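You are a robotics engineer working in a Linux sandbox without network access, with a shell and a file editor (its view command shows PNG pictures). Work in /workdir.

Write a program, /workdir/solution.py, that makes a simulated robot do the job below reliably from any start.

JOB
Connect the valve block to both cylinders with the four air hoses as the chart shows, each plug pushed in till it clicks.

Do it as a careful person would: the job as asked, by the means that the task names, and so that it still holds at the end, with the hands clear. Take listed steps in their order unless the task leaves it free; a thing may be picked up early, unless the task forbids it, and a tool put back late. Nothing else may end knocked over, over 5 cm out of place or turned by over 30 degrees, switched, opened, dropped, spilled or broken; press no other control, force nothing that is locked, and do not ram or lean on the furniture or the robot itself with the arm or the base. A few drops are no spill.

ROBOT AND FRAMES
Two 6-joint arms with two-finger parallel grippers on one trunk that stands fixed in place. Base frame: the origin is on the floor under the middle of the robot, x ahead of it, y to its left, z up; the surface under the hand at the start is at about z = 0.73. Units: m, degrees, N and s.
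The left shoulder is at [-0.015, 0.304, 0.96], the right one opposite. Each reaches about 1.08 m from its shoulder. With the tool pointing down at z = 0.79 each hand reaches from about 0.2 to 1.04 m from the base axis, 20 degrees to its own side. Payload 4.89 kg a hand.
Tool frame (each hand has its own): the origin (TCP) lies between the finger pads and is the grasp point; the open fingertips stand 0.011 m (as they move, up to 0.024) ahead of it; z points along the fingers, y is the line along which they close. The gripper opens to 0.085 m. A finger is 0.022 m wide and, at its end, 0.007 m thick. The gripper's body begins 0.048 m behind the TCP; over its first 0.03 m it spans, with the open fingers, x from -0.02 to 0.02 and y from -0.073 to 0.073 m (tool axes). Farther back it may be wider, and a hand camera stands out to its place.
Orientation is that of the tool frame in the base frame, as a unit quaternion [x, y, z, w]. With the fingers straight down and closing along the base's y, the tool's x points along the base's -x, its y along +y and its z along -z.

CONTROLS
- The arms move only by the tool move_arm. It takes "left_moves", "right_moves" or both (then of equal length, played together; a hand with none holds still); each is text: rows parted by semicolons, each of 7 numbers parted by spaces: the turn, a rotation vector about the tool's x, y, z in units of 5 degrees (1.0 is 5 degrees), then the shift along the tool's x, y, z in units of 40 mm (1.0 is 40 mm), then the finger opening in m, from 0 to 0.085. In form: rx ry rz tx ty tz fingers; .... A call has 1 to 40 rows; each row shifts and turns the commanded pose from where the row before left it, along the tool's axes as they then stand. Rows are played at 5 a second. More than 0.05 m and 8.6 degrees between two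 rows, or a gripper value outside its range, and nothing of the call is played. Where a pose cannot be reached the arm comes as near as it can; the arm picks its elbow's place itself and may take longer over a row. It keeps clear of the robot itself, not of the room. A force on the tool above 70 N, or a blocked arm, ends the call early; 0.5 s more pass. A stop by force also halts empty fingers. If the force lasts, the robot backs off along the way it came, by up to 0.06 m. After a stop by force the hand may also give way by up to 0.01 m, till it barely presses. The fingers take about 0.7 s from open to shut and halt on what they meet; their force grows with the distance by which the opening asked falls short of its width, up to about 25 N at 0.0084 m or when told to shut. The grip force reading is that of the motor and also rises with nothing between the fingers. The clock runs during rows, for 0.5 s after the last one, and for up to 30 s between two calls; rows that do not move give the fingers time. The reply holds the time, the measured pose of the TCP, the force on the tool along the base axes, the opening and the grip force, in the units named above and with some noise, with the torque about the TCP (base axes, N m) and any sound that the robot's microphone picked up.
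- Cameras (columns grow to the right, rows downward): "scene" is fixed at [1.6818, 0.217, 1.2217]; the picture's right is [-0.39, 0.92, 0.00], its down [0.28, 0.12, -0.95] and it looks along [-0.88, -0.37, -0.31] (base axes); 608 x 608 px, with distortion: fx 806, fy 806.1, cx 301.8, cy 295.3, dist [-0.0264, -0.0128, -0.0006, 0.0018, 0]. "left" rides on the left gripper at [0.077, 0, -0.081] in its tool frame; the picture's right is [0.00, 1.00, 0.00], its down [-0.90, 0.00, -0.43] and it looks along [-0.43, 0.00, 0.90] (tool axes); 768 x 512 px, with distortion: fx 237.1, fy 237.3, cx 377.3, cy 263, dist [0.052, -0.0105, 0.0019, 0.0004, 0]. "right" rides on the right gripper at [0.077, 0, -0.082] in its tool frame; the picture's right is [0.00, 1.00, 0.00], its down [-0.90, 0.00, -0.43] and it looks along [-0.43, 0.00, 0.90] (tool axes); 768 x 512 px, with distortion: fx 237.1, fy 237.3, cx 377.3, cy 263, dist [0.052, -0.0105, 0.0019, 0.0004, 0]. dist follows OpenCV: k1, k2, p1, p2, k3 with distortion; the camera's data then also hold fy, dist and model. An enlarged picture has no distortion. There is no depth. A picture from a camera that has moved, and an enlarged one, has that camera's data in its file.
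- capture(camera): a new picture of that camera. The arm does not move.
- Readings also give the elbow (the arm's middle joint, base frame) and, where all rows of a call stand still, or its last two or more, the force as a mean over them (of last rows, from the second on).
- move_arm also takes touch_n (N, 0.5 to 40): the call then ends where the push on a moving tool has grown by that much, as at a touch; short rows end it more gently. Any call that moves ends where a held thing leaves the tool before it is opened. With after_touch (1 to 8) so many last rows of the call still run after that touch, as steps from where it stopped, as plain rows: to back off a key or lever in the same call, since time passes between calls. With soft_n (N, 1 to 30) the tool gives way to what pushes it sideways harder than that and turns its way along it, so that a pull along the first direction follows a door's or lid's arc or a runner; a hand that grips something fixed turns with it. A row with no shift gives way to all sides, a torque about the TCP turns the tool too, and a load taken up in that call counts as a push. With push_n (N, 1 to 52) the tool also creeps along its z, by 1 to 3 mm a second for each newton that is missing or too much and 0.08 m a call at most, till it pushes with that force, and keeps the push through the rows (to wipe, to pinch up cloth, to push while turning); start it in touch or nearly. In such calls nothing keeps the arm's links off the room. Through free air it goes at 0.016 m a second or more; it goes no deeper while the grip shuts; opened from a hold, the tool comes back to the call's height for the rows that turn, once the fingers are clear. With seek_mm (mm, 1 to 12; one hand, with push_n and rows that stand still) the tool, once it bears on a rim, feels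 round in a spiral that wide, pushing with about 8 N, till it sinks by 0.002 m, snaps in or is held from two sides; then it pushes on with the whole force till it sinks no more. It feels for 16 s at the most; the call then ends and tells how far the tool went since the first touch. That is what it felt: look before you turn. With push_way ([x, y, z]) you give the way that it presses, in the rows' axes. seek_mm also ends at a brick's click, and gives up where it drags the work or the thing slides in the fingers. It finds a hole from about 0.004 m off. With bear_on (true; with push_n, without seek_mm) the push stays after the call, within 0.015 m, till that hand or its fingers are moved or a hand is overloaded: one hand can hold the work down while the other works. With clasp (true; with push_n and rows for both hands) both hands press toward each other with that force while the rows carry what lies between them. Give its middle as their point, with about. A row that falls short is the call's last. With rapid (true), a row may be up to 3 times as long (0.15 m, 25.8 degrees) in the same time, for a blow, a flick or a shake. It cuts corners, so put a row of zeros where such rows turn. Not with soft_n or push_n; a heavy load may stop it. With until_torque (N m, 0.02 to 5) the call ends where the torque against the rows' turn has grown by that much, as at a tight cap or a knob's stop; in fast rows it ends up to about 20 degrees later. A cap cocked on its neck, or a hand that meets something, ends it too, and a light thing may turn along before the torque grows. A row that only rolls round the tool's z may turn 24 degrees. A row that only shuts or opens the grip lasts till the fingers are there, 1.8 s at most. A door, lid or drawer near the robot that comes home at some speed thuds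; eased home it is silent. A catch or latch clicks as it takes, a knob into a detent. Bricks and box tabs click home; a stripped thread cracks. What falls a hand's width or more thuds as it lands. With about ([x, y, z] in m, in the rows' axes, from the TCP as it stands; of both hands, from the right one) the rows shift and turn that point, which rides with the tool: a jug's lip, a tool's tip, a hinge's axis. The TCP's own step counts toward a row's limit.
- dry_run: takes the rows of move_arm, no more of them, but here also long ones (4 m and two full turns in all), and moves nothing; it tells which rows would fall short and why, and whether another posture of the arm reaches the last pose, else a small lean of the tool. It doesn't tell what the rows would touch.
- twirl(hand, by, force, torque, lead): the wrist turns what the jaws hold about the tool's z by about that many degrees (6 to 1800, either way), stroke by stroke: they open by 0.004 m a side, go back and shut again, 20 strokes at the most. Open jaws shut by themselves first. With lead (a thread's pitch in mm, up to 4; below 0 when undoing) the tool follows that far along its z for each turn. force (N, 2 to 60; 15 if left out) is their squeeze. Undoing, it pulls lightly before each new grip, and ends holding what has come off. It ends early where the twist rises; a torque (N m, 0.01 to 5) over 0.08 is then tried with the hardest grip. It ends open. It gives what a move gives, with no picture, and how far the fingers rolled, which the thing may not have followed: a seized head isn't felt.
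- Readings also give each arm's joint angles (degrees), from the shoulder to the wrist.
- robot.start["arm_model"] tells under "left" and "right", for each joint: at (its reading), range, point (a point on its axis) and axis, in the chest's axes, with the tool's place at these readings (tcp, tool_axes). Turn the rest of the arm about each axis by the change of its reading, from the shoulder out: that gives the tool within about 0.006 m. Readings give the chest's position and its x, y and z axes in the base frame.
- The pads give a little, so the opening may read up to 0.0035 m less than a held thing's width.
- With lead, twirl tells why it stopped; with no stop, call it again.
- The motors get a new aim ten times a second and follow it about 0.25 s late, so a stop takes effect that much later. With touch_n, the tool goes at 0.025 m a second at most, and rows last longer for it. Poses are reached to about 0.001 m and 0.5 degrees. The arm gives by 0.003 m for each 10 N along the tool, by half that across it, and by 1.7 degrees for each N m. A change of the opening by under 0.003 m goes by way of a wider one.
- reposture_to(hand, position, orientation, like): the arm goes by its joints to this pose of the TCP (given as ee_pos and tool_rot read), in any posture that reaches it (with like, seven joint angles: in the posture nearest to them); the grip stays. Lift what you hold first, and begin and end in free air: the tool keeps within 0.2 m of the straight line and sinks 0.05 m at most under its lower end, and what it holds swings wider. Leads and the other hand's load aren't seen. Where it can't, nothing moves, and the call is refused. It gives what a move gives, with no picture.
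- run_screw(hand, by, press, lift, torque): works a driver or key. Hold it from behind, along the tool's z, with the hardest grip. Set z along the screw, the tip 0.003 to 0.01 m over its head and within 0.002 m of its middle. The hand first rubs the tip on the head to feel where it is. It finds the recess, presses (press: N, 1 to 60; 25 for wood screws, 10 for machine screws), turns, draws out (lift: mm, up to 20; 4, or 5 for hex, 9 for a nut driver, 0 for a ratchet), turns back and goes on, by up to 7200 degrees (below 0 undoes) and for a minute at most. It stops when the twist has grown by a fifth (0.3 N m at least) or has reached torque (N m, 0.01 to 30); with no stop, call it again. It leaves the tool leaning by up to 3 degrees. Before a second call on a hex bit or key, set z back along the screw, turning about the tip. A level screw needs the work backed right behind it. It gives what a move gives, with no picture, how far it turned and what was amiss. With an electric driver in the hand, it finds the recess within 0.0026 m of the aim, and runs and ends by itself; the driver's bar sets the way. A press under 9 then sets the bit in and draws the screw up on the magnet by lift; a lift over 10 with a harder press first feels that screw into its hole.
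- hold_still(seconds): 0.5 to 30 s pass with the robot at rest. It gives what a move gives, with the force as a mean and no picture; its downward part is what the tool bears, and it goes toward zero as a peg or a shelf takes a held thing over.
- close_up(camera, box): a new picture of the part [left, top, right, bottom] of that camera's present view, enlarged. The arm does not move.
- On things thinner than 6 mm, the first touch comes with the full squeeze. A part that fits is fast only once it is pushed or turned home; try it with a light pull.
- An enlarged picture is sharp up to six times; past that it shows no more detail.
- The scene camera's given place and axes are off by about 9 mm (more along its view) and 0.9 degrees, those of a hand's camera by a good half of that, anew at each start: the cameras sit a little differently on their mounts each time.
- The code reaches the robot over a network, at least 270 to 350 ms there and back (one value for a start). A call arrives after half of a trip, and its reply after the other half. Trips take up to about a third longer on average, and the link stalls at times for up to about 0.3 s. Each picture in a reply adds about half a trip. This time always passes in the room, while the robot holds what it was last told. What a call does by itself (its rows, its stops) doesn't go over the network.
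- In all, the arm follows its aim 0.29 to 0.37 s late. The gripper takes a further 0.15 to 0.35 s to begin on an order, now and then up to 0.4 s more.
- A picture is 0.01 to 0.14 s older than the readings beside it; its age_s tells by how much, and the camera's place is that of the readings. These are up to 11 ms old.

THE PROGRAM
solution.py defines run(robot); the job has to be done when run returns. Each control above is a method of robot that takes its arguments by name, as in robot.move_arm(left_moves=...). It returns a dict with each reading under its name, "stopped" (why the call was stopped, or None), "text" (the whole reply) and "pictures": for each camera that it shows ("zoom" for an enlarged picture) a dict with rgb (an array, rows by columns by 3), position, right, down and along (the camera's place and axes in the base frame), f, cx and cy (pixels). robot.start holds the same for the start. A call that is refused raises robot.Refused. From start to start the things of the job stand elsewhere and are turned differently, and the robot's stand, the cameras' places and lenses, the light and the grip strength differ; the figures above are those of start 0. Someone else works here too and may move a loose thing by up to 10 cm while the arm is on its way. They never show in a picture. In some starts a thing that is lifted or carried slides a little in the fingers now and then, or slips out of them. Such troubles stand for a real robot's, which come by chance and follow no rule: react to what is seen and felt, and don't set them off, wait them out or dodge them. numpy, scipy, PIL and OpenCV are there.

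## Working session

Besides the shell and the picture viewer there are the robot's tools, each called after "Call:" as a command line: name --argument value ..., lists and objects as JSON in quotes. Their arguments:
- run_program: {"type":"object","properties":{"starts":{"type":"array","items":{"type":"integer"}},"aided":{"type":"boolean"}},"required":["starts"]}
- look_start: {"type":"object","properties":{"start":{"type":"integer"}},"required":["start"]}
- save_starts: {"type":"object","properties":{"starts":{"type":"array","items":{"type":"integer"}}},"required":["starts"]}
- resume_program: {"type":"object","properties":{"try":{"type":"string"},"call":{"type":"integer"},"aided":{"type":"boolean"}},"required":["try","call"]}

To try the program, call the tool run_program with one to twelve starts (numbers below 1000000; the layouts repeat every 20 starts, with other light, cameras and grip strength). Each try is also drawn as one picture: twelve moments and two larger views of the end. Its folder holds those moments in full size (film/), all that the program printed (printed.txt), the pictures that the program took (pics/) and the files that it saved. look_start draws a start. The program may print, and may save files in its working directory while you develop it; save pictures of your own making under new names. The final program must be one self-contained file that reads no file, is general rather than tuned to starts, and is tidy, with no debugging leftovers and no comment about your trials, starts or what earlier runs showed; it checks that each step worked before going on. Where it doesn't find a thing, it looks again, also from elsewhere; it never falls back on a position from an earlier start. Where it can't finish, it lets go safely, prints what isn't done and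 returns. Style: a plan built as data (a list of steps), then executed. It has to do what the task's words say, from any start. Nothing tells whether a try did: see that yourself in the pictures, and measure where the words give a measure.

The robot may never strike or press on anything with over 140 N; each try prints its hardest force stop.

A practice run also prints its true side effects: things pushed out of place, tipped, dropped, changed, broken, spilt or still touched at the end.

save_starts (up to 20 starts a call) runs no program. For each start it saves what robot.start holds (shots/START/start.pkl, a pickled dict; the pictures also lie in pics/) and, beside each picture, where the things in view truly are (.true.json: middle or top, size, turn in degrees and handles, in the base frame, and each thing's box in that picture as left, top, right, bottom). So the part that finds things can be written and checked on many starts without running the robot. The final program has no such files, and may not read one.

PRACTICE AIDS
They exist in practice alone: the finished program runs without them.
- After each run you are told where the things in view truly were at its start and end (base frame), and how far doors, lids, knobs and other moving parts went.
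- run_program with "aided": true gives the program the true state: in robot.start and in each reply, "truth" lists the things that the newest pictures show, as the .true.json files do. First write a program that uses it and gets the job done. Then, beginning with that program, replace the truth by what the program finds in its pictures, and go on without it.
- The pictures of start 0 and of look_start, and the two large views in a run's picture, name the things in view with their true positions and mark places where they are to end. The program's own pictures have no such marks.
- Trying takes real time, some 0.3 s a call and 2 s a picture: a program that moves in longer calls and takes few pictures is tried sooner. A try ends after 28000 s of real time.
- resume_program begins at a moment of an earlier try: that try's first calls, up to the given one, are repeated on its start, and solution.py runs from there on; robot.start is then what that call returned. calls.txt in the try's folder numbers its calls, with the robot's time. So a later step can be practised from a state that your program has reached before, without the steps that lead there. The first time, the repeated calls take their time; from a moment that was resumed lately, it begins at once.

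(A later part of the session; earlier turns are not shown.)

```bash
cd /workdir && ls -la . dev runs && wc -l dev/main.py
```

```text
.:
total 40
drwxr-xr-x  7 agent agent 4096 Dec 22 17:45 .
drwxr-xr-x 22 root  root  4096 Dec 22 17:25 ..
drwxr-xr-x  2 agent agent 4096 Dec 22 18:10 dev
drwxr-xr-x  2 agent agent 4096 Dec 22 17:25 pics
drwxr-xr-x 12 agent agent 4096 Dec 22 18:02 runs
drwxr-xr-x 22 agent agent 4096 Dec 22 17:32 shots
-rw-r--r--  1 agent agent 5312 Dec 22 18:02 solution.py
drwxr-xr-x  3 agent agent 4096 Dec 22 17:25 start0

dev:
total 13592
drwxr-xr-x 2 agent agent    4096 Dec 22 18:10 .
drwxr-xr-x 7 agent agent    4096 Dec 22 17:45 ..
-rw-r--r-- 1 agent agent    2389 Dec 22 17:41 ba.py
-rw-r--r-- 1 agent agent    1114 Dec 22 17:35 e1.py
-rw-r--r-- 1 agent agent    1343 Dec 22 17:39 e2.py
-rw-r--r-- 1 agent agent    1469 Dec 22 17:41 e3.py
-rw-r--r-- 1 agent agent    1079 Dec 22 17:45 e4.py
-rw-r--r-- 1 agent agent    1252 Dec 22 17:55 e5.py
-rw-r--r-- 1 agent agent    1981 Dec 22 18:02 e6.py
-rw-r--r-- 1 agent agent     863 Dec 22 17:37 g1.py
-rw-r--r-- 1 agent agent    2498 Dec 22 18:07 g2.py
-rw-r--r-- 1 agent agent    1152 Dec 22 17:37 k1.py
-rw-r--r-- 1 agent agent    1988 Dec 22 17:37 kin.py
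-rw-r--r-- 1 agent agent    3331 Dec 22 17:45 lib0.py
-rw-r--r-- 1 agent agent     634 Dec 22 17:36 m.py
-rw-r--r-- 1 agent agent 2940523 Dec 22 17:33 m_left.png
-rw-r--r-- 1 agent agent 2893390 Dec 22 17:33 m_right.png
-rw-r--r-- 1 agent agent 3055684 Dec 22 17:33 m_scene.png
-rw-r--r-- 1 agent agent   39803 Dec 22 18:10 main.py
-rw-r--r-- 1 agent agent    1023 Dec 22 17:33 mont.py
-rw-r--r-- 1 agent agent 1294040 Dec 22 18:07 o.png
-rw-r--r-- 1 agent agent     546 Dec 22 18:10 t_board.py
-rw-r--r-- 1 agent agent     713 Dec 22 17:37 util.py
-rw-r--r-- 1 agent agent     350 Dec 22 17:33 v.py
-rw-r--r-- 1 agent agent 1894798 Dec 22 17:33 v_5_scene.png
-rw-r--r-- 1 agent agent 1710798 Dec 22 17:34 v_9_scene.png

runs:
total 48
drwxr-xr-x 12 agent agent 4096 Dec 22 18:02 .
drwxr-xr-x  7 agent agent 4096 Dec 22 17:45 ..
drwxr-xr-x  4 agent agent 4096 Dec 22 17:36 002_start1
drwxr-xr-x  4 agent agent 4096 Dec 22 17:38 003_start0
drwxr-xr-x  4 agent agent 4096 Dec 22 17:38 003_start1
drwxr-xr-x  4 agent agent 4096 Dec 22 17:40 004_start0
drwxr-xr-x  4 agent agent 4096 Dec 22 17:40 004_start1
drwxr-xr-x  4 agent agent 4096 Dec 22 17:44 005_start1
drwxr-xr-x  3 agent agent 4096 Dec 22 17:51 006_start1
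drwxr-xr-x  4 agent agent 4096 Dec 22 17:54 007_start1
drwxr-xr-x  4 agent agent 4096 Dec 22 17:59 008_start1
drwxr-xr-x  4 agent agent 4096 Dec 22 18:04 009_start1
815 dev/main.py
```

```bash
cd /workdir && sed -n 1,420p dev/main.py
```

```text
"""Connects a valve block to two cylinders with four air hoses.

One hand does the work. It takes a plug with the tool leaning 45 degrees to the plug's axis, so that
a quarter turn stands the plug upright, feels it into its port, pushes till it clicks and tries it
with a light pull. Lengths are in metres. The panel frame has its origin in the middle of the panel
at the height of the ports: u runs along the panel towards cylinder A/B, v to the front, z up.
"""
import itertools
from collections import namedtuple

import cv2
import numpy as np
from scipy.optimize import least_squares
from scipy.spatial.transform import Rotation

# The hose chart, rear hoses first, so that no finished hose stands in the way of the next.
CHART = (("red", "A", "1"), ("white", "C", "4"), ("blue", "B", "2"), ("yellow", "D", "3"))

# The parts, in the panel frame.
PORTS = {"A": (0.150, -0.0425), "B": (0.150, 0.0115), "C": (-0.150, -0.0425), "D": (-0.150, 0.0115),
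         "1": (0.054, -0.0055), "2": (0.018, -0.0055), "3": (-0.018, -0.0055), "4": (-0.054, -0.0055)}
RING_DIAMETER = 0.0168
LABEL_OFFSET = 0.018
BOARD_TOP = -0.044
SOLIDS = ((-1.0, 1.0, -0.3, 0.3, -0.2, -0.054),             # bench
          (-0.36, 0.36, -0.072, 0.188, -0.2, BOARD_TOP),    # board
          (-0.185, 0.185, -0.0675, 0.0675, -0.2, -0.037),   # base plate
          (-0.075, 0.075, -0.0235, 0.0265, -0.2, 0.0),      # valve block
          (-0.052, 0.052, -0.06, -0.02, -0.2, -0.008),      # solenoids
          (0.132, 0.168, -0.0605, 0.0345, -0.2, 0.0),       # cylinders
          (-0.168, -0.132, -0.0605, 0.0345, -0.2, 0.0),
          (0.141, 0.159, 0.03, 0.041, -0.2, -0.009),        # rod collars
          (-0.159, -0.141, 0.03, 0.041, -0.2, -0.009),
          (0.145, 0.155, 0.03, 0.066, -0.2, -0.013),        # rods
          (-0.155, -0.145, 0.03, 0.066, -0.2, -0.013))
BODY_RADIUS = 0.0073    # the plug's coloured body
BODY_HALF = 0.0135
STEM = 0.013
TIP = BODY_HALF + STEM  # from the body's middle
BENCH_HEIGHT = 0.73     # a first guess; the survey measures the panel's height

UP = np.array([0.0, 0.0, 1.0])
CAMERA_IN_TOOL = np.array([0.077, 0.0, -0.081])
FINGER_AHEAD = 0.023    # fingertips ahead of the TCP at small openings
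OPEN_TO_TAKE = 0.030
OPEN_TO_LEAVE = 0.023

Pose = namedtuple("Pose", "p R")
Plug = namedtuple("Plug", "middle axis")    # the body's middle, and the direction of its stem
Outline = namedtuple("Outline", "eye basis distance support mask noise")


class Trouble(Exception):
    """A step did not work out."""


# ---------------------------------------------------------------- geometry

def unit(vector):
    return np.asarray(vector, float) / np.linalg.norm(vector)


def turned(axis, degrees):
    return Rotation.from_rotvec(unit(axis) * np.radians(degrees)).as_matrix()


def angle_between(a, b):
    return np.degrees(np.arccos(np.clip(unit(a) @ unit(b), -1.0, 1.0)))


def turn_size(a, b):
    return np.degrees(np.arccos(np.clip((np.trace(a.T @ b) - 1) / 2, -1.0, 1.0)))


def frame(z, x):
    z = unit(z)
    x = unit(x - z * (x @ z))
    return np.column_stack([x, np.cross(z, x), z])


def leaning(ahead, above, degrees):
    """The tool points against `above`, leaning towards `ahead`, with its camera on that side."""
    a = np.radians(degrees)
    return frame(ahead * np.sin(a) - above * np.cos(a), ahead * np.cos(a) + above * np.sin(a))


def box_surface(x, y, z, step):
    axes = [np.linspace(lo, hi, max(2, int(np.ceil(abs(hi - lo) / step)) + 1)) for lo, hi in (x, y, z)]
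    points = np.array(list(itertools.product(*axes)))
    return points[np.isclose(points[:, :, None], np.array([x, y, z])).any((1, 2))]


def gripper_points(opening):
    """Points on the outside of the gripper and its camera, in the tool frame."""
    h = opening / 2
    finger = np.vstack([box_surface((-0.011, 0.011), (h, h + 0.007), (-0.016, FINGER_AHEAD - 0.002), 0.005),
                        box_surface((-0.009, 0.009), (h, h + 0.007), (FINGER_AHEAD - 0.001, FINGER_AHEAD), 0.005),
                        box_surface((-0.008, 0.008), (h + 0.007, h + 0.0135), (-0.016, 0.017), 0.006),
                        box_surface((-0.014, 0.014), (h - 0.002, h + 0.027), (-0.04, -0.018), 0.01)])
    return np.vstack([finger, finger * [1, -1, 1],
                      box_surface((-0.02, 0.02), (-0.055, 0.055), (-0.055, -0.04), 0.012),
                      box_surface((-0.02, 0.02), (-0.07, 0.07), (-0.09, -0.055), 0.014),
                      box_surface((-0.055, -0.03), (-0.02, 0.02), (-0.125, -0.085), 0.014),
                      box_surface((-0.036, 0.036), (-0.036, 0.036), (-0.19, -0.1), 0.025),
                      box_surface((0.066, 0.096), (-0.013, 0.013), (-0.118, -0.086), 0.012)])


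class Panel:
    """Where the valve panel stands, and what must not be hit around it."""

    def __init__(self, origin, yaw):
        self.origin, self.yaw = np.array(origin, float), yaw
        self.axes = Rotation.from_rotvec(UP * yaw).as_matrix().T
        self.u, self.v = self.axes[:2]

    def at(self, u, v, z=0.0):
        return self.origin + np.array([u, v, z]) @ self.axes

    def local(self, points):
        return (points - self.origin) @ self.axes.T

    def port(self, name, z=0.0):
        return self.at(*PORTS[name], z)

    def to_boxes(self, points, boxes):
        """The least signed distance from the points to the boxes."""
        boxes = np.asarray(boxes)
        local = self.local(points)[:, None, :]
        beyond = np.maximum(boxes[:, 0::2] - local, local - boxes[:, 1::2])
        return (np.linalg.norm(np.maximum(beyond, 0), axis=2) + np.minimum(beyond.max(2), 0)).min()

    def to_chart(self, points):
        """Distances to the leaning chart, taken as near as it can stand and as long as the bench."""
        local = self.local(points)
        return 0.94 * (local[:, 1] + 0.08 + 0.36 * np.clip(local[:, 2], 0.0, 0.3))


# ---------------------------------------------------------------- the arms

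class Linkage:
    """The arm's geometry in its elbow-up posture."""

    ROLL_LIMIT = 171.0

    def __init__(self, start, hand):
        model = start["arm_model"][hand]
        chest = np.array(start["chest position"])
        point, axis = np.array(model["point"]) + chest, np.array(model["axis"])
        side = unit(axis[1])
        self.base = point[0]
        self.upper = np.linalg.norm(np.cross(point[3] - point[1], side))
        self.fore = np.linalg.norm(np.cross(point[4] - point[3], side))
        self.offset = (point[5] - self.base) @ side
        self.wrist = (point[6] - point[5]) @ unit(axis[5])
        self.tool = np.linalg.norm(np.array(model["tcp"]) + chest - point[5] - self.wrist * unit(axis[5]))

    def wrist_axes(self, p, z):
        """The wrist's point, the normal of the arm's plane and the axis of the last joint but one."""
        wrist = p - self.tool * z
        x, y = (wrist - self.base)[:2]
        heading = np.arctan2(y, x) - np.arcsin(np.clip(self.offset / np.hypot(x, y), -1.0, 1.0))
        side = np.array([-np.sin(heading), np.cos(heading), 0.0])
        return wrist, side, unit(np.cross(z, side))

    def roll(self, pose):
        _, _, across = self.wrist_axes(pose.p, pose.R[:, 2])
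        return np.degrees(np.arctan2(across @ pose.R[:, 1], -across @ pose.R[:, 0]))

    def with_roll(self, p, z, roll):
        return turned(z, roll) @ frame(z, -self.wrist_axes(p, z)[2])

    def spheres(self, pose):
        """Spheres (x, y, z, radius) that cover the wrist and forearm, or None if out of reach."""
        wrist, side, across = self.wrist_axes(pose.p, pose.R[:, 2])
        second = wrist - self.wrist * across
        first = second - self.offset * side
        span = np.linalg.norm(first - self.base)
        if (not 0.2 < span < self.upper + self.fore - 0.008 or abs(pose.R[:, 2] @ side) > 0.92
                or abs(self.roll(pose)) > self.ROLL_LIMIT):
            return None
        line = (first - self.base) / span
        along = (self.upper ** 2 - self.fore ** 2 + span ** 2) / (2 * span)
        elbow = self.base + along * line + np.sqrt(self.upper ** 2 - along ** 2) * np.cross(line, side)
        return np.array([[*wrist, 0.065], [*second, 0.065], [*first, 0.065],
                         [*(first + elbow) / 2, 0.05], [*elbow, 0.075]])

    def turning(self, start, goal):
        """The orientation as a function of progress from 0 to 1, turning the way the wrist can."""
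        swing = Rotation.align_vectors(goal.R[:, 2], start.R[:, 2])[0].as_rotvec()
        rolls = self.roll(start), self.roll(goal)

        def orientation(s):
            z = Rotation.from_rotvec(swing * s).apply(start.R[:, 2])
            return self.with_roll(start.p + s * (goal.p - start.p), z, rolls[0] + s * (rolls[1] - rolls[0]))
        return orientation


class Arm:
    """Plays poses as rows and keeps track of the commanded pose."""

    def __init__(self, robot, hand):
        self.robot, self.hand = robot, hand
        self.linkage = Linkage(robot.start, hand)
        self.read(robot.start)
        self.aim = self.pose
        self.opening = 0.0 if self.reply[hand + "_finger_force"] > 5 else min(self.width, 0.085)

    def read(self, reply):
        self.reply = reply
        self.pose = Pose(np.array(reply[self.hand + "_ee_pos"]),
                         Rotation.from_quat(reply[self.hand + "_tool_rot"]).as_matrix())
        self.width = reply[self.hand + "_grip_width"]
        self.force = np.array(reply.get(self.hand + "_mean force", reply[self.hand + "_contact_force"]))

    def play(self, rows, **options):
        text = "; ".join(" ".join(f"{x:.5f}" for x in (*row, self.opening)) for row in rows)
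        self.read(self.robot.move_arm(**{self.hand + "_moves": text}, **options))
        if self.reply["stopped"] or "push_n" in options:
            self.aim = self.pose
        return self.reply

    def follow(self, poses, step=0.04, rest=0, **options):
        """Goes through the poses; returns why it stopped, or None."""
        rows, aims, last = [], [], self.aim
        for pose in poses:
            turn = Rotation.from_matrix(last.R.T @ pose.R).as_rotvec()
            shift = pose.p - last.p
            count = max(1, int(np.ceil(max(np.linalg.norm(shift) / step, np.degrees(np.linalg.norm(turn)) / 8.3))))
            for _ in range(count):
                rows.append([*np.degrees(turn / count) / 5, *(last.R.T @ shift) / count / 0.04])
                last = Pose(last.p + shift / count, last.R @ Rotation.from_rotvec(turn / count).as_matrix())
                aims.append(last)
        rows += [[0] * 6] * rest
        aims += [last] * rest
        for i in range(0, len(rows), 40):
            self.aim = aims[i:i + 40][-1]
            if self.play(rows[i:i + 40], **options)["stopped"]:
                return self.reply["stopped"]
        miss = self.pose.p - self.aim.p
        if np.linalg.norm(miss) > 0.008 or turn_size(self.pose.R, self.aim.R) > 3:
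            self.aim = self.pose
            return "the arm fell short"
        if np.linalg.norm(self.force) < 2.5:
            # Each pose is reached with a little scatter, so one reading corrects the aim only in part.
            slip = Rotation.from_matrix(self.aim.R.T @ self.pose.R).as_rotvec()
            self.aim = Pose(self.aim.p + 0.3 * miss, self.aim.R @ Rotation.from_rotvec(0.3 * slip).as_matrix())
        return None

    def shift(self, by, **options):
        return self.follow([Pose(self.aim.p + by, self.aim.R)], **options)

    def grip(self, opening):
        self.opening = opening
        self.play([[0] * 6])


# ---------------------------------------------------------------- pictures

def project(picture, points):
    """Pixels of base-frame points; points out of the lens's field go far outside the picture."""
    rays = (np.atleast_2d(points) - picture["position"]) @ camera_axes(picture)
    depth = np.maximum(rays[..., 2], 1e-6)
    x, y = rays[..., 0] / depth, rays[..., 1] / depth
    r2 = np.minimum(x * x + y * y, 5.0)
    k1, k2, p1, p2, k3 = picture.get("dist", np.zeros(5))
    gain = 1 + r2 * (k1 + r2 * (k2 + r2 * k3))
    pixels = np.stack([picture["f"] * (x * gain + 2 * p1 * x * y + p2 * (r2 + 2 * x * x)) + picture["cx"],
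                       picture.get("fy", picture["f"]) * (y * gain + 2 * p2 * x * y + p1 * (r2 + 2 * y * y))
                       + picture["cy"]], -1)
    pixels[r2 >= 5.0] = -1e4
    return pixels


def camera_axes(picture):
    return np.column_stack([picture["right"], picture["down"], picture["along"]])


def remounted(picture, error):
    """The picture with its camera turned by error[:3] and shifted by error[3:], in its own axes."""
    axes = camera_axes(picture)
    right, down, along = (axes @ Rotation.from_rotvec(error[:3]).as_matrix()).T
    return dict(picture, position=picture["position"] + axes @ error[3:], right=right, down=down, along=along)


class Sheet:
    """A grid on a plane in the room, onto which pictures are redrawn."""

    def __init__(self, middle, across, down, half_size, cell):
        self.middle, self.across, self.down, self.cell = middle, across, down, cell
        self.centre = np.round(np.broadcast_to(half_size, 2) / cell).astype(int)

    def point(self, cells):
        offset = (np.asarray(cells, float) - self.centre) * self.cell
        return self.middle + offset[..., :1] * self.across + offset[..., 1:] * self.down

    def draw(self, picture):
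        cells = np.stack(np.meshgrid(*(np.arange(2 * n + 1) for n in self.centre)), -1)
        pixels = project(picture, self.point(cells)).astype(np.float32)
        return cv2.remap(picture["rgb"].astype(np.float32), pixels, None, cv2.INTER_LINEAR)

    def disc(self, diameter):
        size = int(round(diameter / self.cell)) | 1
        return cv2.getStructuringElement(cv2.MORPH_ELLIPSE, (size, size))


def colour_mask(image, white, colour):
    r, g, b = np.moveaxis(cv2.GaussianBlur(image, (0, 0), 1.0) / white + 0.01, -1, 0)
    mask = {"red": lambda: (r > 1.45 * g) & (r > 1.35 * b) & (r > 0.15),
            "yellow": lambda: (b < 0.68 * g) & (r > 0.92 * g) & (r < 1.55 * g) & (g > 0.2),
            "blue": lambda: (b > 1.9 * r) & (b > 1.3 * g) & (b > 0.25),
            "white": lambda: (b < 1.035 * g) & (b > 0.85 * g) & (r > 0.92 * g) & (r < 1.12 * g) & (g > 0.5),
            "green": lambda: (g > 1.14 * r) & (g > 1.02 * b) & (g > 0.1)}[colour]()
    return mask.astype(np.uint8)


def find_board(pictures):
    """A rough panel pose from the green board's shape, and the share of the board that is seen."""
    sheet = Sheet(np.array([0.6, 0.0, BENCH_HEIGHT + 0.01]), np.eye(3)[0], np.eye(3)[1], (1.0, 1.3), 0.008)
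    green = np.mean([colour_mask(sheet.draw(p), np.median(p["rgb"].reshape(-1, 3), 0) + 1.0, "green")
                     for p in pictures], 0).astype(np.float32)
    reach = 56
    offsets = np.stack(np.meshgrid(*[np.arange(-reach, reach + 1) * sheet.cell] * 2, [0.0]), -1)[:, :, 0]
    best = (-np.inf, None)
    for yaw in np.radians(np.arange(0, 360, 2)):
        u, v = np.moveaxis(Panel(np.zeros(3), yaw).local(offsets), -1, 0)[:2]
        board = (abs(u) < 0.36) & (abs(v - 0.058) < 0.13) & ~((abs(u) < 0.185) & (v < 0.0675))
        around = (abs(u) < 0.39) & (abs(v - 0.058) < 0.16) & ~board
        shape = (board - 1.5 * around).astype(np.float32) / board.sum()
        _, score, _, corner = cv2.minMaxLoc(cv2.matchTemplate(green, shape, cv2.TM_CCORR))
        if score > best[0]:
            best = (score, Panel(sheet.point(np.add(corner, reach)) - BOARD_TOP * UP, yaw))
    return best[1], best[0]


def ring_centres(picture, sheet):
    """The middles of the ports' blue rings on a sheet that lies about in their plane."""
    image = cv2.GaussianBlur(sheet.draw(picture), (0, 0), 0.0003 / sheet.cell) + 1.0
    blueness = np.log(image[..., 2] / image[..., 0])
    centres = []
    for level in np.arange(0.3, 0.9, 0.1):
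        contours, tree = cv2.findContours((blueness > level).astype(np.uint8), cv2.RETR_CCOMP, cv2.CHAIN_APPROX_NONE)
        for contour, links in zip(contours, tree[0] if contours else ()):
            if links[2] < 0 or len(contour) < 40:
                continue
            centre, size, _ = cv2.fitEllipse(contour)
            misfit = abs(np.array(size) * sheet.cell / RING_DIAMETER - 1).max()
            if misfit < 0.15 and abs(cv2.contourArea(contour) / (np.pi / 4 * np.prod(size)) - 1) < 0.04:
                centres.append((misfit, sheet.point(centre)))
    chosen = []
    for _, centre in sorted(centres, key=lambda c: c[0]):
        if all(np.linalg.norm(centre - other) > 0.01 for other in chosen):
            chosen.append(centre)
    return chosen


def find_ports(picture, panel):
    """The pixels of the ports that match the panel's pattern near the expected pose, by name."""
    sheet = Sheet(panel.origin, panel.u, panel.v, (0.27, 0.16), 0.0004)
    rings = ring_centres(picture, sheet)
    seen = np.array([complex(*panel.local(ring)[:2]) for ring in rings])
    pattern = np.array([complex(*place) for place in PORTS.values()])
    best = {}
    for (a, b), (i, j) in itertools.product(itertools.combinations(pattern, 2),
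                                            itertools.permutations(seen, 2)):
        scale = (i - j) / (a - b)
        if abs(abs(scale) - 1) < 0.12 and abs(np.angle(scale)) < 0.35:
            gaps = abs(((pattern - a) * scale + i)[:, None] - seen)
            match = {name: gap.argmin() for name, gap in zip(PORTS, gaps) if gap.min() < 0.004}
            best = max(best, match, key=len)
    return {name: project(picture, rings[i])[0] for name, i in best.items()} if len(best) >= 5 else {}


def adjust(sightings, panel):
    """The camera's mounting error and the panel's pose that explain the ports seen in the pictures."""
    def residuals(x):
        trial = Panel(x[6:9], x[9])
        errors = [(project(remounted(picture, x[:6]), [trial.port(name) for name in ports])
                   - list(ports.values())).ravel() / 0.2 for picture, ports in sightings]
        return np.concatenate(errors + [x[:3] / 0.01, x[3:6] / 0.005])
    fit = least_squares(residuals, [0] * 6 + [*panel.origin, panel.yaw], x_scale=0.01, loss="soft_l1")
    return fit.x[:6], Panel(fit.x[6:9], fit.x[9]), 0.2 * np.sqrt(np.mean(fit.fun ** 2))


def label_white(picture, panel):
    """The colour of the white labels on the valve block."""
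    patches = [Sheet(panel.port(name) + LABEL_OFFSET * panel.v, panel.u, panel.v, (0.006, 0.004), 0.0005)
               .draw(picture).reshape(-1, 3) for name in "1234"]
    colours = np.vstack(patches)
    return colours[colours.sum(1) >= np.percentile(colours.sum(1), 70)].mean(0)


def colour_spots(picture, panel, white, colour):
    """Rays to the patches of a colour that are thick enough to be a plug's body."""
    sheet = Sheet(panel.at(0, 0.1, BOARD_TOP + 0.01), panel.u, panel.v, (0.52, 0.23), 0.001)
    mask = cv2.morphologyEx(colour_mask(sheet.draw(picture), white, colour), cv2.MORPH_OPEN, sheet.disc(0.009))
    _, _, stats, centres = cv2.connectedComponentsWithStats(mask)
    return [unit(sheet.point(centre) - picture["position"])
            for stat, centre in zip(stats[1:], centres[1:]) if 120 < stat[cv2.CC_STAT_AREA] < 2500]


def crossing(eye_a, ray_a, eye_b, ray_b):
    """The point where two rays pass each other, and how closely."""
    s, t = np.linalg.lstsq(np.column_stack([ray_a, -ray_b]), eye_b - eye_a, rcond=None)[0]
    a, b = eye_a + s * ray_a, eye_b + t * ray_b
    return (a + b) / 2, np.linalg.norm(a - b)


DIRECTIONS = np.array([[np.cos(a), np.sin(a)] for a in np.arange(32) * np.pi / 16])
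OUTLINE_CELL, OUTLINE_HALF = 0.0002, 0.048


def body_outline(picture, white, colour, near):
    """The convex outline of the plug's body at that point, as its extent in each of DIRECTIONS."""
    eye = picture["position"]
    basis = frame(near - eye, picture["right"])
    distance = np.linalg.norm(near - eye)
    sheet = Sheet(near, basis[:, 0], basis[:, 1], OUTLINE_HALF, OUTLINE_CELL)
    mask = colour_mask(sheet.draw(picture), white, colour)
    solid = cv2.morphologyEx(mask, cv2.MORPH_CLOSE, sheet.disc(0.001))
    count, labels, _, centres = cv2.connectedComponentsWithStats(
```

```bash
cd /workdir && sed -n 420,815p dev/main.py
```

```text
    count, labels, _, centres = cv2.connectedComponentsWithStats(
        cv2.morphologyEx(solid, cv2.MORPH_OPEN, sheet.disc(0.009)))
    gaps = np.linalg.norm(centres[1:] - sheet.centre, axis=1) * sheet.cell
    if count < 2 or gaps.min() > 0.02:
        return None
    core = (labels == gaps.argmin() + 1).astype(np.uint8)
    body = cv2.morphologyEx(solid, cv2.MORPH_OPEN, sheet.disc(0.002)) & cv2.dilate(core, sheet.disc(0.003))
    hull = (cv2.convexHull(cv2.findNonZero(body))[:, 0] - sheet.centre) * sheet.cell
    return Outline(eye, basis, distance, (hull @ DIRECTIONS.T).max(0), mask,
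                   0.00015 + 0.3 * distance / picture["f"])


def on_outline(outline, points):
    rays = (points - outline.eye) @ outline.basis
    return rays[:, :2] / rays[:, 2:] * outline.distance


def outline_misfit(plug, outline):
    """By how much the plug's body would stand out beyond the outline, in each direction."""
    basis = frame(plug.axis, outline.basis[:, 0] + 0.3 * outline.basis[:, 2])
    rim = BODY_RADIUS * DIRECTIONS @ basis[:, :2].T
    body = np.vstack([plug.middle + rim + end * plug.axis for end in (-BODY_HALF, BODY_HALF)])
    return (on_outline(outline, body) @ DIRECTIONS.T).max(0) - outline.support


def fit_body(outlines, guess):
    """The plug that best explains the outlines, and its misfit in units of their noise."""
    basis = frame(guess.axis, np.array([0.31, 0.53, 0.79]))

    def plug(x):
        return Plug(guess.middle + x[:3], unit(basis @ [x[3], x[4], 1.0]))

    def residuals(x):
        swell = x[5:]    # blur makes an outline a little wider or narrower all round
        return np.concatenate([(outline_misfit(plug(x), o) + s * o.noise) / o.noise
                               for o, s in zip(outlines, swell)] + [2 * swell])
    fit = least_squares(residuals, np.zeros(5 + len(outlines)), loss="soft_l1", max_nfev=40,
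                        x_scale=[0.001] * 3 + [0.1] * 2 + [1.0] * len(outlines))
    return plug(fit.x), np.mean(abs(fit.fun))


def hose_seen(plug, outlines):
    """How much of the plug's colour lies behind it, where its hose should be."""
    amount = 0.0
    for outline in outlines:
        ends = on_outline(outline, plug.middle - np.outer([0.028, 0.040], plug.axis)) + OUTLINE_HALF
        band = np.zeros_like(outline.mask)
        cv2.line(band, *map(tuple, np.round(ends / OUTLINE_CELL).astype(int).tolist()), 1, int(0.008 / OUTLINE_CELL))
        amount += (band & outline.mask).sum() / max(band.sum(), 1)
    return amount


def fit_plug(outlines, near):
    """A plug of unknown direction at that point, with its misfit."""
    starts = [Plug(near, unit([np.cos(a), np.sin(a), z])) for a, z in ((0, 0), (1.05, 0), (2.1, 0), (0, 3))]
    plug, misfit = min((fit_body(outlines, start) for start in starts), key=lambda fit: fit[1])
    return max(plug, Plug(plug.middle, -plug.axis), key=lambda p: hose_seen(p, outlines)), misfit


# ---------------------------------------------------------------- the job

Grasp = namedtuple("Grasp", "pose above")    # `above` is the direction from which the fingers come


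class Job:
    TRIES = 6

    def __init__(self, robot):
        self.robot = robot
        self.arms = [Arm(robot, hand) for hand in ("left", "right")]
        self.arm = None             # the arm that works
        self.panel = None
        self.mount = np.zeros(6)    # its camera's mounting error
        self.white = None
        self.seated = {}            # port: colour
        self.shapes = {}

    # ------------------------------------------------------------ keeping clear

    def obstacles(self, with_hoses):
        boxes = list(SOLIDS)
        for name in self.seated:
            u, v = PORTS[name]
            boxes.append((u - 0.0075, u + 0.0075, v - 0.0075, v + 0.0075, 0.0, 0.036))
        for _, *ends in CHART:
            if with_hoses and all(end in self.seated for end in ends):
                (u0, u1), (v0, v1) = np.sort([PORTS[end] for end in ends], 0).T
                boxes.append((u0, u1, v0, v1, 0.0, 0.125))
        return boxes

    def clearance(self, pose, opening, boxes, held=None, arm=None):
        """The least gap between the arm and the room; minus infinity if the pose is out of reach."""
        spheres = (arm or self.arm).linkage.spheres(pose)
        if spheres is None:
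            return -np.inf
        if opening not in self.shapes:
            self.shapes[opening] = gripper_points(max(opening, 0.014))
        points = self.shapes[opening]
        if held:
            points = np.vstack([points, held.middle + TIP * held.axis])
        points = pose.p + points @ pose.R.T
        return min(self.panel.to_boxes(points, boxes), self.panel.to_chart(points).min(),
                   (self.panel.to_chart(spheres[:, :3]) - spheres[:, 3]).min(),
                   (self.panel.local(spheres[:, :3])[:, 2] - BOARD_TOP - spheres[:, 3]).min())

    def route(self, start, goal, opening, held=None):
        """Poses along the lowest free way from start to goal, or None."""
        boxes = self.obstacles(with_hoses=held is None)
        about = held.middle if held else np.zeros(3)
        ends = [pose.p + pose.R @ about for pose in (start, goal)]
        margin = min(0.012, *(self.clearance(pose, opening, boxes, held) - 0.002 for pose in (start, goal)))
        orientation = self.arm.linkage.turning(start, goal)
        samples = [orientation(s) for s in np.linspace(0, 1, 9)]
        turn = 8 * max(turn_size(a, b) for a, b in zip(samples, samples[1:]))
        for rise, forward in sorted(itertools.product(np.arange(0, 0.25, 0.03), (0, 0.05, 0.1, -0.05)),
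                                    key=lambda way: way[0] + 1.5 * abs(way[1])):
            level = min(end[2] for end in ends) + rise
            corners = [end + UP * max(level - end[2], 0) + forward * self.panel.v for end in ends]
            knots = list(zip([ends[0], *corners, ends[1]], (0, 0, 1, 1)))
            poses = []
            for (a, s0), (b, s1) in zip(knots, knots[1:]):
                count = int(np.ceil(max(np.linalg.norm(b - a) / 0.03, (s1 - s0) * turn / 8) - 1e-6))
                for t in np.arange(1, count + 1) / max(count, 1):
                    R = orientation(s0 + t * (s1 - s0))
                    poses.append(Pose(a + t * (b - a) - R @ about, R))
            if all(self.clearance(pose, opening, boxes, held) > max(margin, -0.05) for pose in poses):
                return poses or [goal]
        return None

    def travel(self, goal, held=None):
        poses = self.route(self.arm.aim, goal, self.arm.opening, held)
        if poses is None:
            raise Trouble("no free way for the arm")
        stopped = self.arm.follow(poses)
        if stopped:
            raise Trouble(stopped)

    # ------------------------------------------------------------ looking

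    def picture(self):
        return remounted(self.robot.capture(camera=self.arm.hand)["pictures"][self.arm.hand], self.mount)

    def close_up(self, point):
        """An enlarged picture of what surrounds that point."""
        camera = self.robot.start["pictures"][self.arm.hand]
        origin = self.start_pose
        carry = self.arm.pose.R @ origin.R.T
        right, down, along = (carry @ camera_axes(camera)).T
        view = remounted(dict(camera, position=self.arm.pose.p + carry @ (camera["position"] - origin.p),
                              right=right, down=down, along=along), self.mount)
        pixel = project(view, point)[0]
        size = np.array(camera["rgb"].shape[1::-1])
        half = np.clip(0.042 * view["f"] / ((point - view["position"]) @ view["along"]), 43, 120) * np.array([1.5, 1])
        pixel = np.clip(pixel, half, size - half)
        box = [int(x) for x in (*(pixel - half), *(pixel + half))]
        return remounted(self.robot.close_up(camera=self.arm.hand, box=box)["pictures"]["zoom"], self.mount)

    def viewpoint(self, u, v, z, heading=0.0, lean=0.0):
        """The pose that puts the camera at that place, the fingers on the chart's side of it."""
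        R = leaning(turned(UP, heading) @ self.panel.v, UP, lean)
        return Pose(self.panel.at(u, v, z) - R @ CAMERA_IN_TOOL, R)

    def loose_plugs(self, colour, first, second):
        """The plugs of that colour that two pictures show outside the ports, with their outlines."""
        decoys = [self.panel.port(name, BODY_HALF) for name in self.seated]
        if colour in ("blue", "white"):
            offset = LABEL_OFFSET * self.panel.v * (colour == "white")
            decoys += [self.panel.port(name) + offset for name in PORTS]
        found = []
        for a, b in itertools.product(*(colour_spots(p, self.panel, self.white, colour) for p in (first, second))):
            point, gap = crossing(first["position"], a, second["position"], b)
            if (gap > 0.005 or not BOARD_TOP - 0.012 < self.panel.local(point)[2] < 0.1
                    or self.panel.to_chart(point[None])[0] < -0.03
                    or any(np.linalg.norm(point - decoy) < 0.007 for decoy in decoys)):
                continue
            outlines = [body_outline(p, self.white, colour, point) for p in (first, second)]
            if None not in outlines:
                plug, misfit = fit_plug(outlines, point)
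                if misfit < 1.5:
                    found.append((plug, outlines))
        return found

    def search(self, colour, port):
        """Yields the loose plugs of that colour, looking from one place after another."""
        side = np.sign(PORTS[port][0])
        places = [(side * 0.07, 0.19, 0.22, 0, -10), (side * 0.21, 0.12, 0.24, 0, 0),
                  (side * 0.02, 0.10, 0.27, 0, 0), (side * 0.26, 0.22, 0.22, 0, -10),
                  (side * 0.14, 0.04, 0.28, 0, 10), (-side * 0.12, 0.2, 0.26, 0, -5)]
        pictures = []
        for place in places:
            pose = self.viewpoint(*place)
            if self.clearance(pose, self.arm.opening, self.obstacles(with_hoses=True)) < 0:
                continue
            self.travel(pose)
            latest = self.picture()
            for earlier in pictures[::-1]:
                found = self.loose_plugs(colour, earlier, latest)
                yield from sorted(found, key=lambda f: -side * self.panel.local(f[0].middle)[0])
            pictures.append(latest)

    def look_again(self, colour, plug, outlines):
        """Adds a close look from where the hand is now; returns the plug and all its outlines."""
        outline = body_outline(self.close_up(plug.middle), self.white, colour, plug.middle)
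        if outline is None:
            raise Trouble("the plug is no longer where it was")
        outlines = outlines + [outline]
        plug, misfit = fit_body(outlines, plug)
        if misfit > 1.5:
            raise Trouble("the plug has moved")
        return max(plug, Plug(plug.middle, -plug.axis), key=lambda p: hose_seen(p, outlines)), outlines

    # ------------------------------------------------------------ handling a plug

    @staticmethod
    def in_hand(pose, plug):
        """The plug in the tool frame, once the pads have drawn it into their middle plane."""
        return Plug(pose.R.T @ (plug.middle - pose.p) * [1, 0, 1], unit(pose.R.T @ plug.axis * [1, 0, 1]))

    def over_port(self, port, held, heading, height):
        """The pose that holds the plug upright with its tip at that height over the port."""
        lean = angle_between(held.axis, UP) * np.sign(held.axis[0])
        R = leaning(turned(UP, heading) @ self.panel.v, UP, -lean)
        return Pose(self.panel.port(port, height) - R @ (held.middle + TIP * held.axis), R)

    def port_heading(self, port, held):
        """From which side the hand can push the plug home, in degrees from the front; or None."""
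        boxes = self.obstacles(with_hoses=False)
        for heading in (0, 15, -15, 30, -30, 50, -50):
            if all(self.clearance(self.over_port(port, held, heading, height), OPEN_TO_LEAVE, boxes) > 0.002
                   for height in (-STEM + 0.003, 0.025)):
                return heading
        return None

    def plan_grasp(self, plug, port):
        """The plainest grasp that is in reach, hits nothing and lets the plug go into the port."""
        boxes = self.obstacles(with_hoses=False)
        top = frame(plug.axis, UP + 0.05 * self.panel.v)[:, 0]
        level = np.hypot(*plug.axis[:2])
        choices = itertools.product((45, 52, 39, 60), range(-176, 180, 8), (0, 6, -6, 12, -12, 18, -18))
        for lean, roll, skew in sorted(choices, key=lambda c: abs(c[0] - 45) + (0.1 + level) * abs(c[1])
                                       + 0.6 * abs(c[2])):
            above = turned(plug.axis, roll) @ top
            if above[2] < -0.1:
                continue
            ahead = turned(above, skew) @ plug.axis
            R = leaning(ahead, above, lean)
            # The pads' front corners stay behind the body's face, the lower ones reach past its axis.
            front, lower = (R @ [x, 0, FINGER_AHEAD] for x in (0.011, -0.011))
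            for depth in (0.0085, 0.0075, 0.0065, 0.0055, 0.0045):
                pose = Pose(plug.middle + ahead * (BODY_HALF - 0.0045 - front @ ahead)
                            - above * (depth + lower @ above), R)
                gap = self.clearance(pose, OPEN_TO_TAKE, boxes)
                if gap > 0.0008 or gap < -0.004:
                    break
            if (gap > 0.0008 and all(self.clearance(Pose(pose.p + above * k, R), OPEN_TO_TAKE, boxes) > 0.002
                                     for k in (0.012, 0.024, 0.036))
                    and self.port_heading(port, self.in_hand(pose, plug)) is not None):
                return Grasp(pose, above)
        return None

    def take(self, colour, port):
        """Finds a loose plug of that colour and lifts it; returns it in the tool frame."""
        arm = self.arm
        arm.opening = OPEN_TO_TAKE
        for plug, outlines in self.search(colour, port):
            grasp = self.plan_grasp(plug, port)
            if grasp:
                break
        else:
            raise Trouble(f"no {colour} plug can be seen and reached")
        plug, outlines = self.look_again(colour, plug, outlines)
        for _ in range(2):
            grasp = self.plan_grasp(plug, port)
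            if grasp is None:
                raise Trouble("the plug cannot be reached")
            ready = Pose(grasp.pose.p + 0.03 * grasp.above, grasp.pose.R)
            if np.linalg.norm(ready.p - arm.aim.p) < 0.008 and turn_size(ready.R, arm.aim.R) < 10:
                break
            self.travel(ready)
            plug, outlines = self.look_again(colour, plug, outlines)
        grasp = self.plan_grasp(plug, port) or grasp
        arm.follow([Pose(grasp.pose.p + k * grasp.above, grasp.pose.R) for k in (0.018, 0.0)], step=0.006, touch_n=8)
        if np.linalg.norm(arm.pose.p - grasp.pose.p) > 0.003:
            raise Trouble("the fingers met something on their way to the plug")
        arm.grip(0.0)
        held = self.in_hand(arm.pose, plug)
        self.check_grip()
        arm.shift(0.035 * grasp.above, step=0.015)
        self.check_grip()
        return held

    def check_grip(self):
        if not 0.0115 < self.arm.width < 0.0175:
            raise Trouble("the fingers do not hold the plug")

    def measure_held(self, colour, held):
        self.close_up(self.arm.pose.p + self.arm.pose.R @ held.middle)
        return held

    def is_latched(self):
        """Tries the plug with a light pull."""
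        self.arm.shift(0.0028 * UP, rest=3)
        return self.arm.force[2] < -3.5

    def push_in(self, colour, port, held):
        arm = self.arm
        heading = self.port_heading(port, held)
        self.travel(self.over_port(port, held, heading, 0.025), held)
        self.check_grip()
        held = self.measure_held(colour, held)
        arm.follow([self.over_port(port, held, heading, 0.004)], step=0.01)
        reply = arm.play([[0] * 6] * 5, push_n=24, seek_mm=7, push_way=list(arm.pose.R.T @ -UP))
        clicked = "snap" in str(reply.get("heard"))
        self.check_grip()
        if not (self.is_latched() and clicked):
            raise Trouble("the plug did not click")

    def let_go(self):
        """Opens the fingers and draws them back."""
        arm = self.arm
        arm.grip(max(OPEN_TO_LEAVE, min(arm.width + 0.006, 0.085)))
        arm.shift(0.035 * unit(UP * 0.3 - arm.aim.R[:, 2]), step=0.015)

    # ------------------------------------------------------------ the steps of the plan

    def find_kit(self):
        self.panel, share = find_board(list(self.robot.start["pictures"].values()))
        if share < 0.2:
            raise Trouble("the hose kit is not in sight")

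    def choose_arm(self):
        """The arm that reaches most ports works; the other one draws back out of its way."""
        held = Plug(np.array([0.0, 0.0, 0.02]), unit([1.0, 0.0, 1.0]))
        self.arm, idle = sorted(self.arms, key=lambda arm: -sum(
            self.clearance(self.over_port(port, held, 0, 0.01), 0.0, SOLIDS, arm=arm) > 0 for port in PORTS))
        self.start_pose = self.arm.pose
        heading = np.clip(np.arctan(self.panel.u[1] / self.panel.u[0]), -0.9, 0.9)
        place = idle.linkage.base + [0.36 * np.cos(heading), 0.36 * np.sin(heading), 0.19]
        stopped = idle.follow([Pose(place, idle.aim.R)])
        if stopped:
            raise Trouble(stopped)

    def survey(self):
        """Measures the panel's pose and the camera's mounting from several sides."""
        self.arm.opening = 0.06
        places = [(0.0, 0.14, 0.26, 0, -5), (-0.07, 0.06, 0.19, 60, 10), (0.0, 0.17, 0.12, 0, -35),
                  (0.07, 0.06, 0.19, -60, 10), (0.0, 0.03, 0.19, 0, 20),
                  (0.06, 0.16, 0.2, -20, -15), (-0.06, 0.16, 0.2, 20, -15)]
        sightings = []
        for place in places:
            pose = self.viewpoint(*place)
            if self.clearance(pose, self.arm.opening, SOLIDS) < 0.02:
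                continue
            self.travel(pose)
            picture = self.robot.capture(camera=self.arm.hand)["pictures"][self.arm.hand]
            ports = find_ports(remounted(picture, self.mount), self.panel)
            if ports:
                sightings.append((picture, ports))
                self.mount, self.panel, misfit = adjust(sightings, self.panel)
                if len(sightings) >= 5 and misfit < 0.5:
                    self.white = np.median([label_white(remounted(p, self.mount), self.panel)
                                            for p, _ in sightings], 0)
                    return
        raise Trouble("the valve panel could not be measured")

    def connect(self, colour, port):
        for _ in range(self.TRIES):
            try:
                self.push_in(colour, port, self.take(colour, port))
                self.seated[port] = colour
                return
            except (Trouble, self.robot.Refused) as trouble:
                print(f"{colour} plug for port {port}: {trouble}")
            finally:
                if self.arm.opening == 0.0:
                    self.let_go()
        raise Trouble(f"the {colour} hose could not be plugged into port {port}")

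    def withdraw(self):
        self.travel(self.viewpoint(0.0, 0.24, 0.26, 0, -15))


def make_plan():
    plan = [("find_kit",), ("choose_arm",), ("survey",)]
    plan += [("connect", colour, port) for colour, *ports in CHART for port in ports]
    return plan + [("withdraw",)]


def run(robot):
    job = Job(robot)
    for name, *arguments in make_plan():
        try:
            getattr(job, name)(*arguments)
        except (Trouble, robot.Refused) as trouble:
            print(f"Not done: {trouble}")
            return
```

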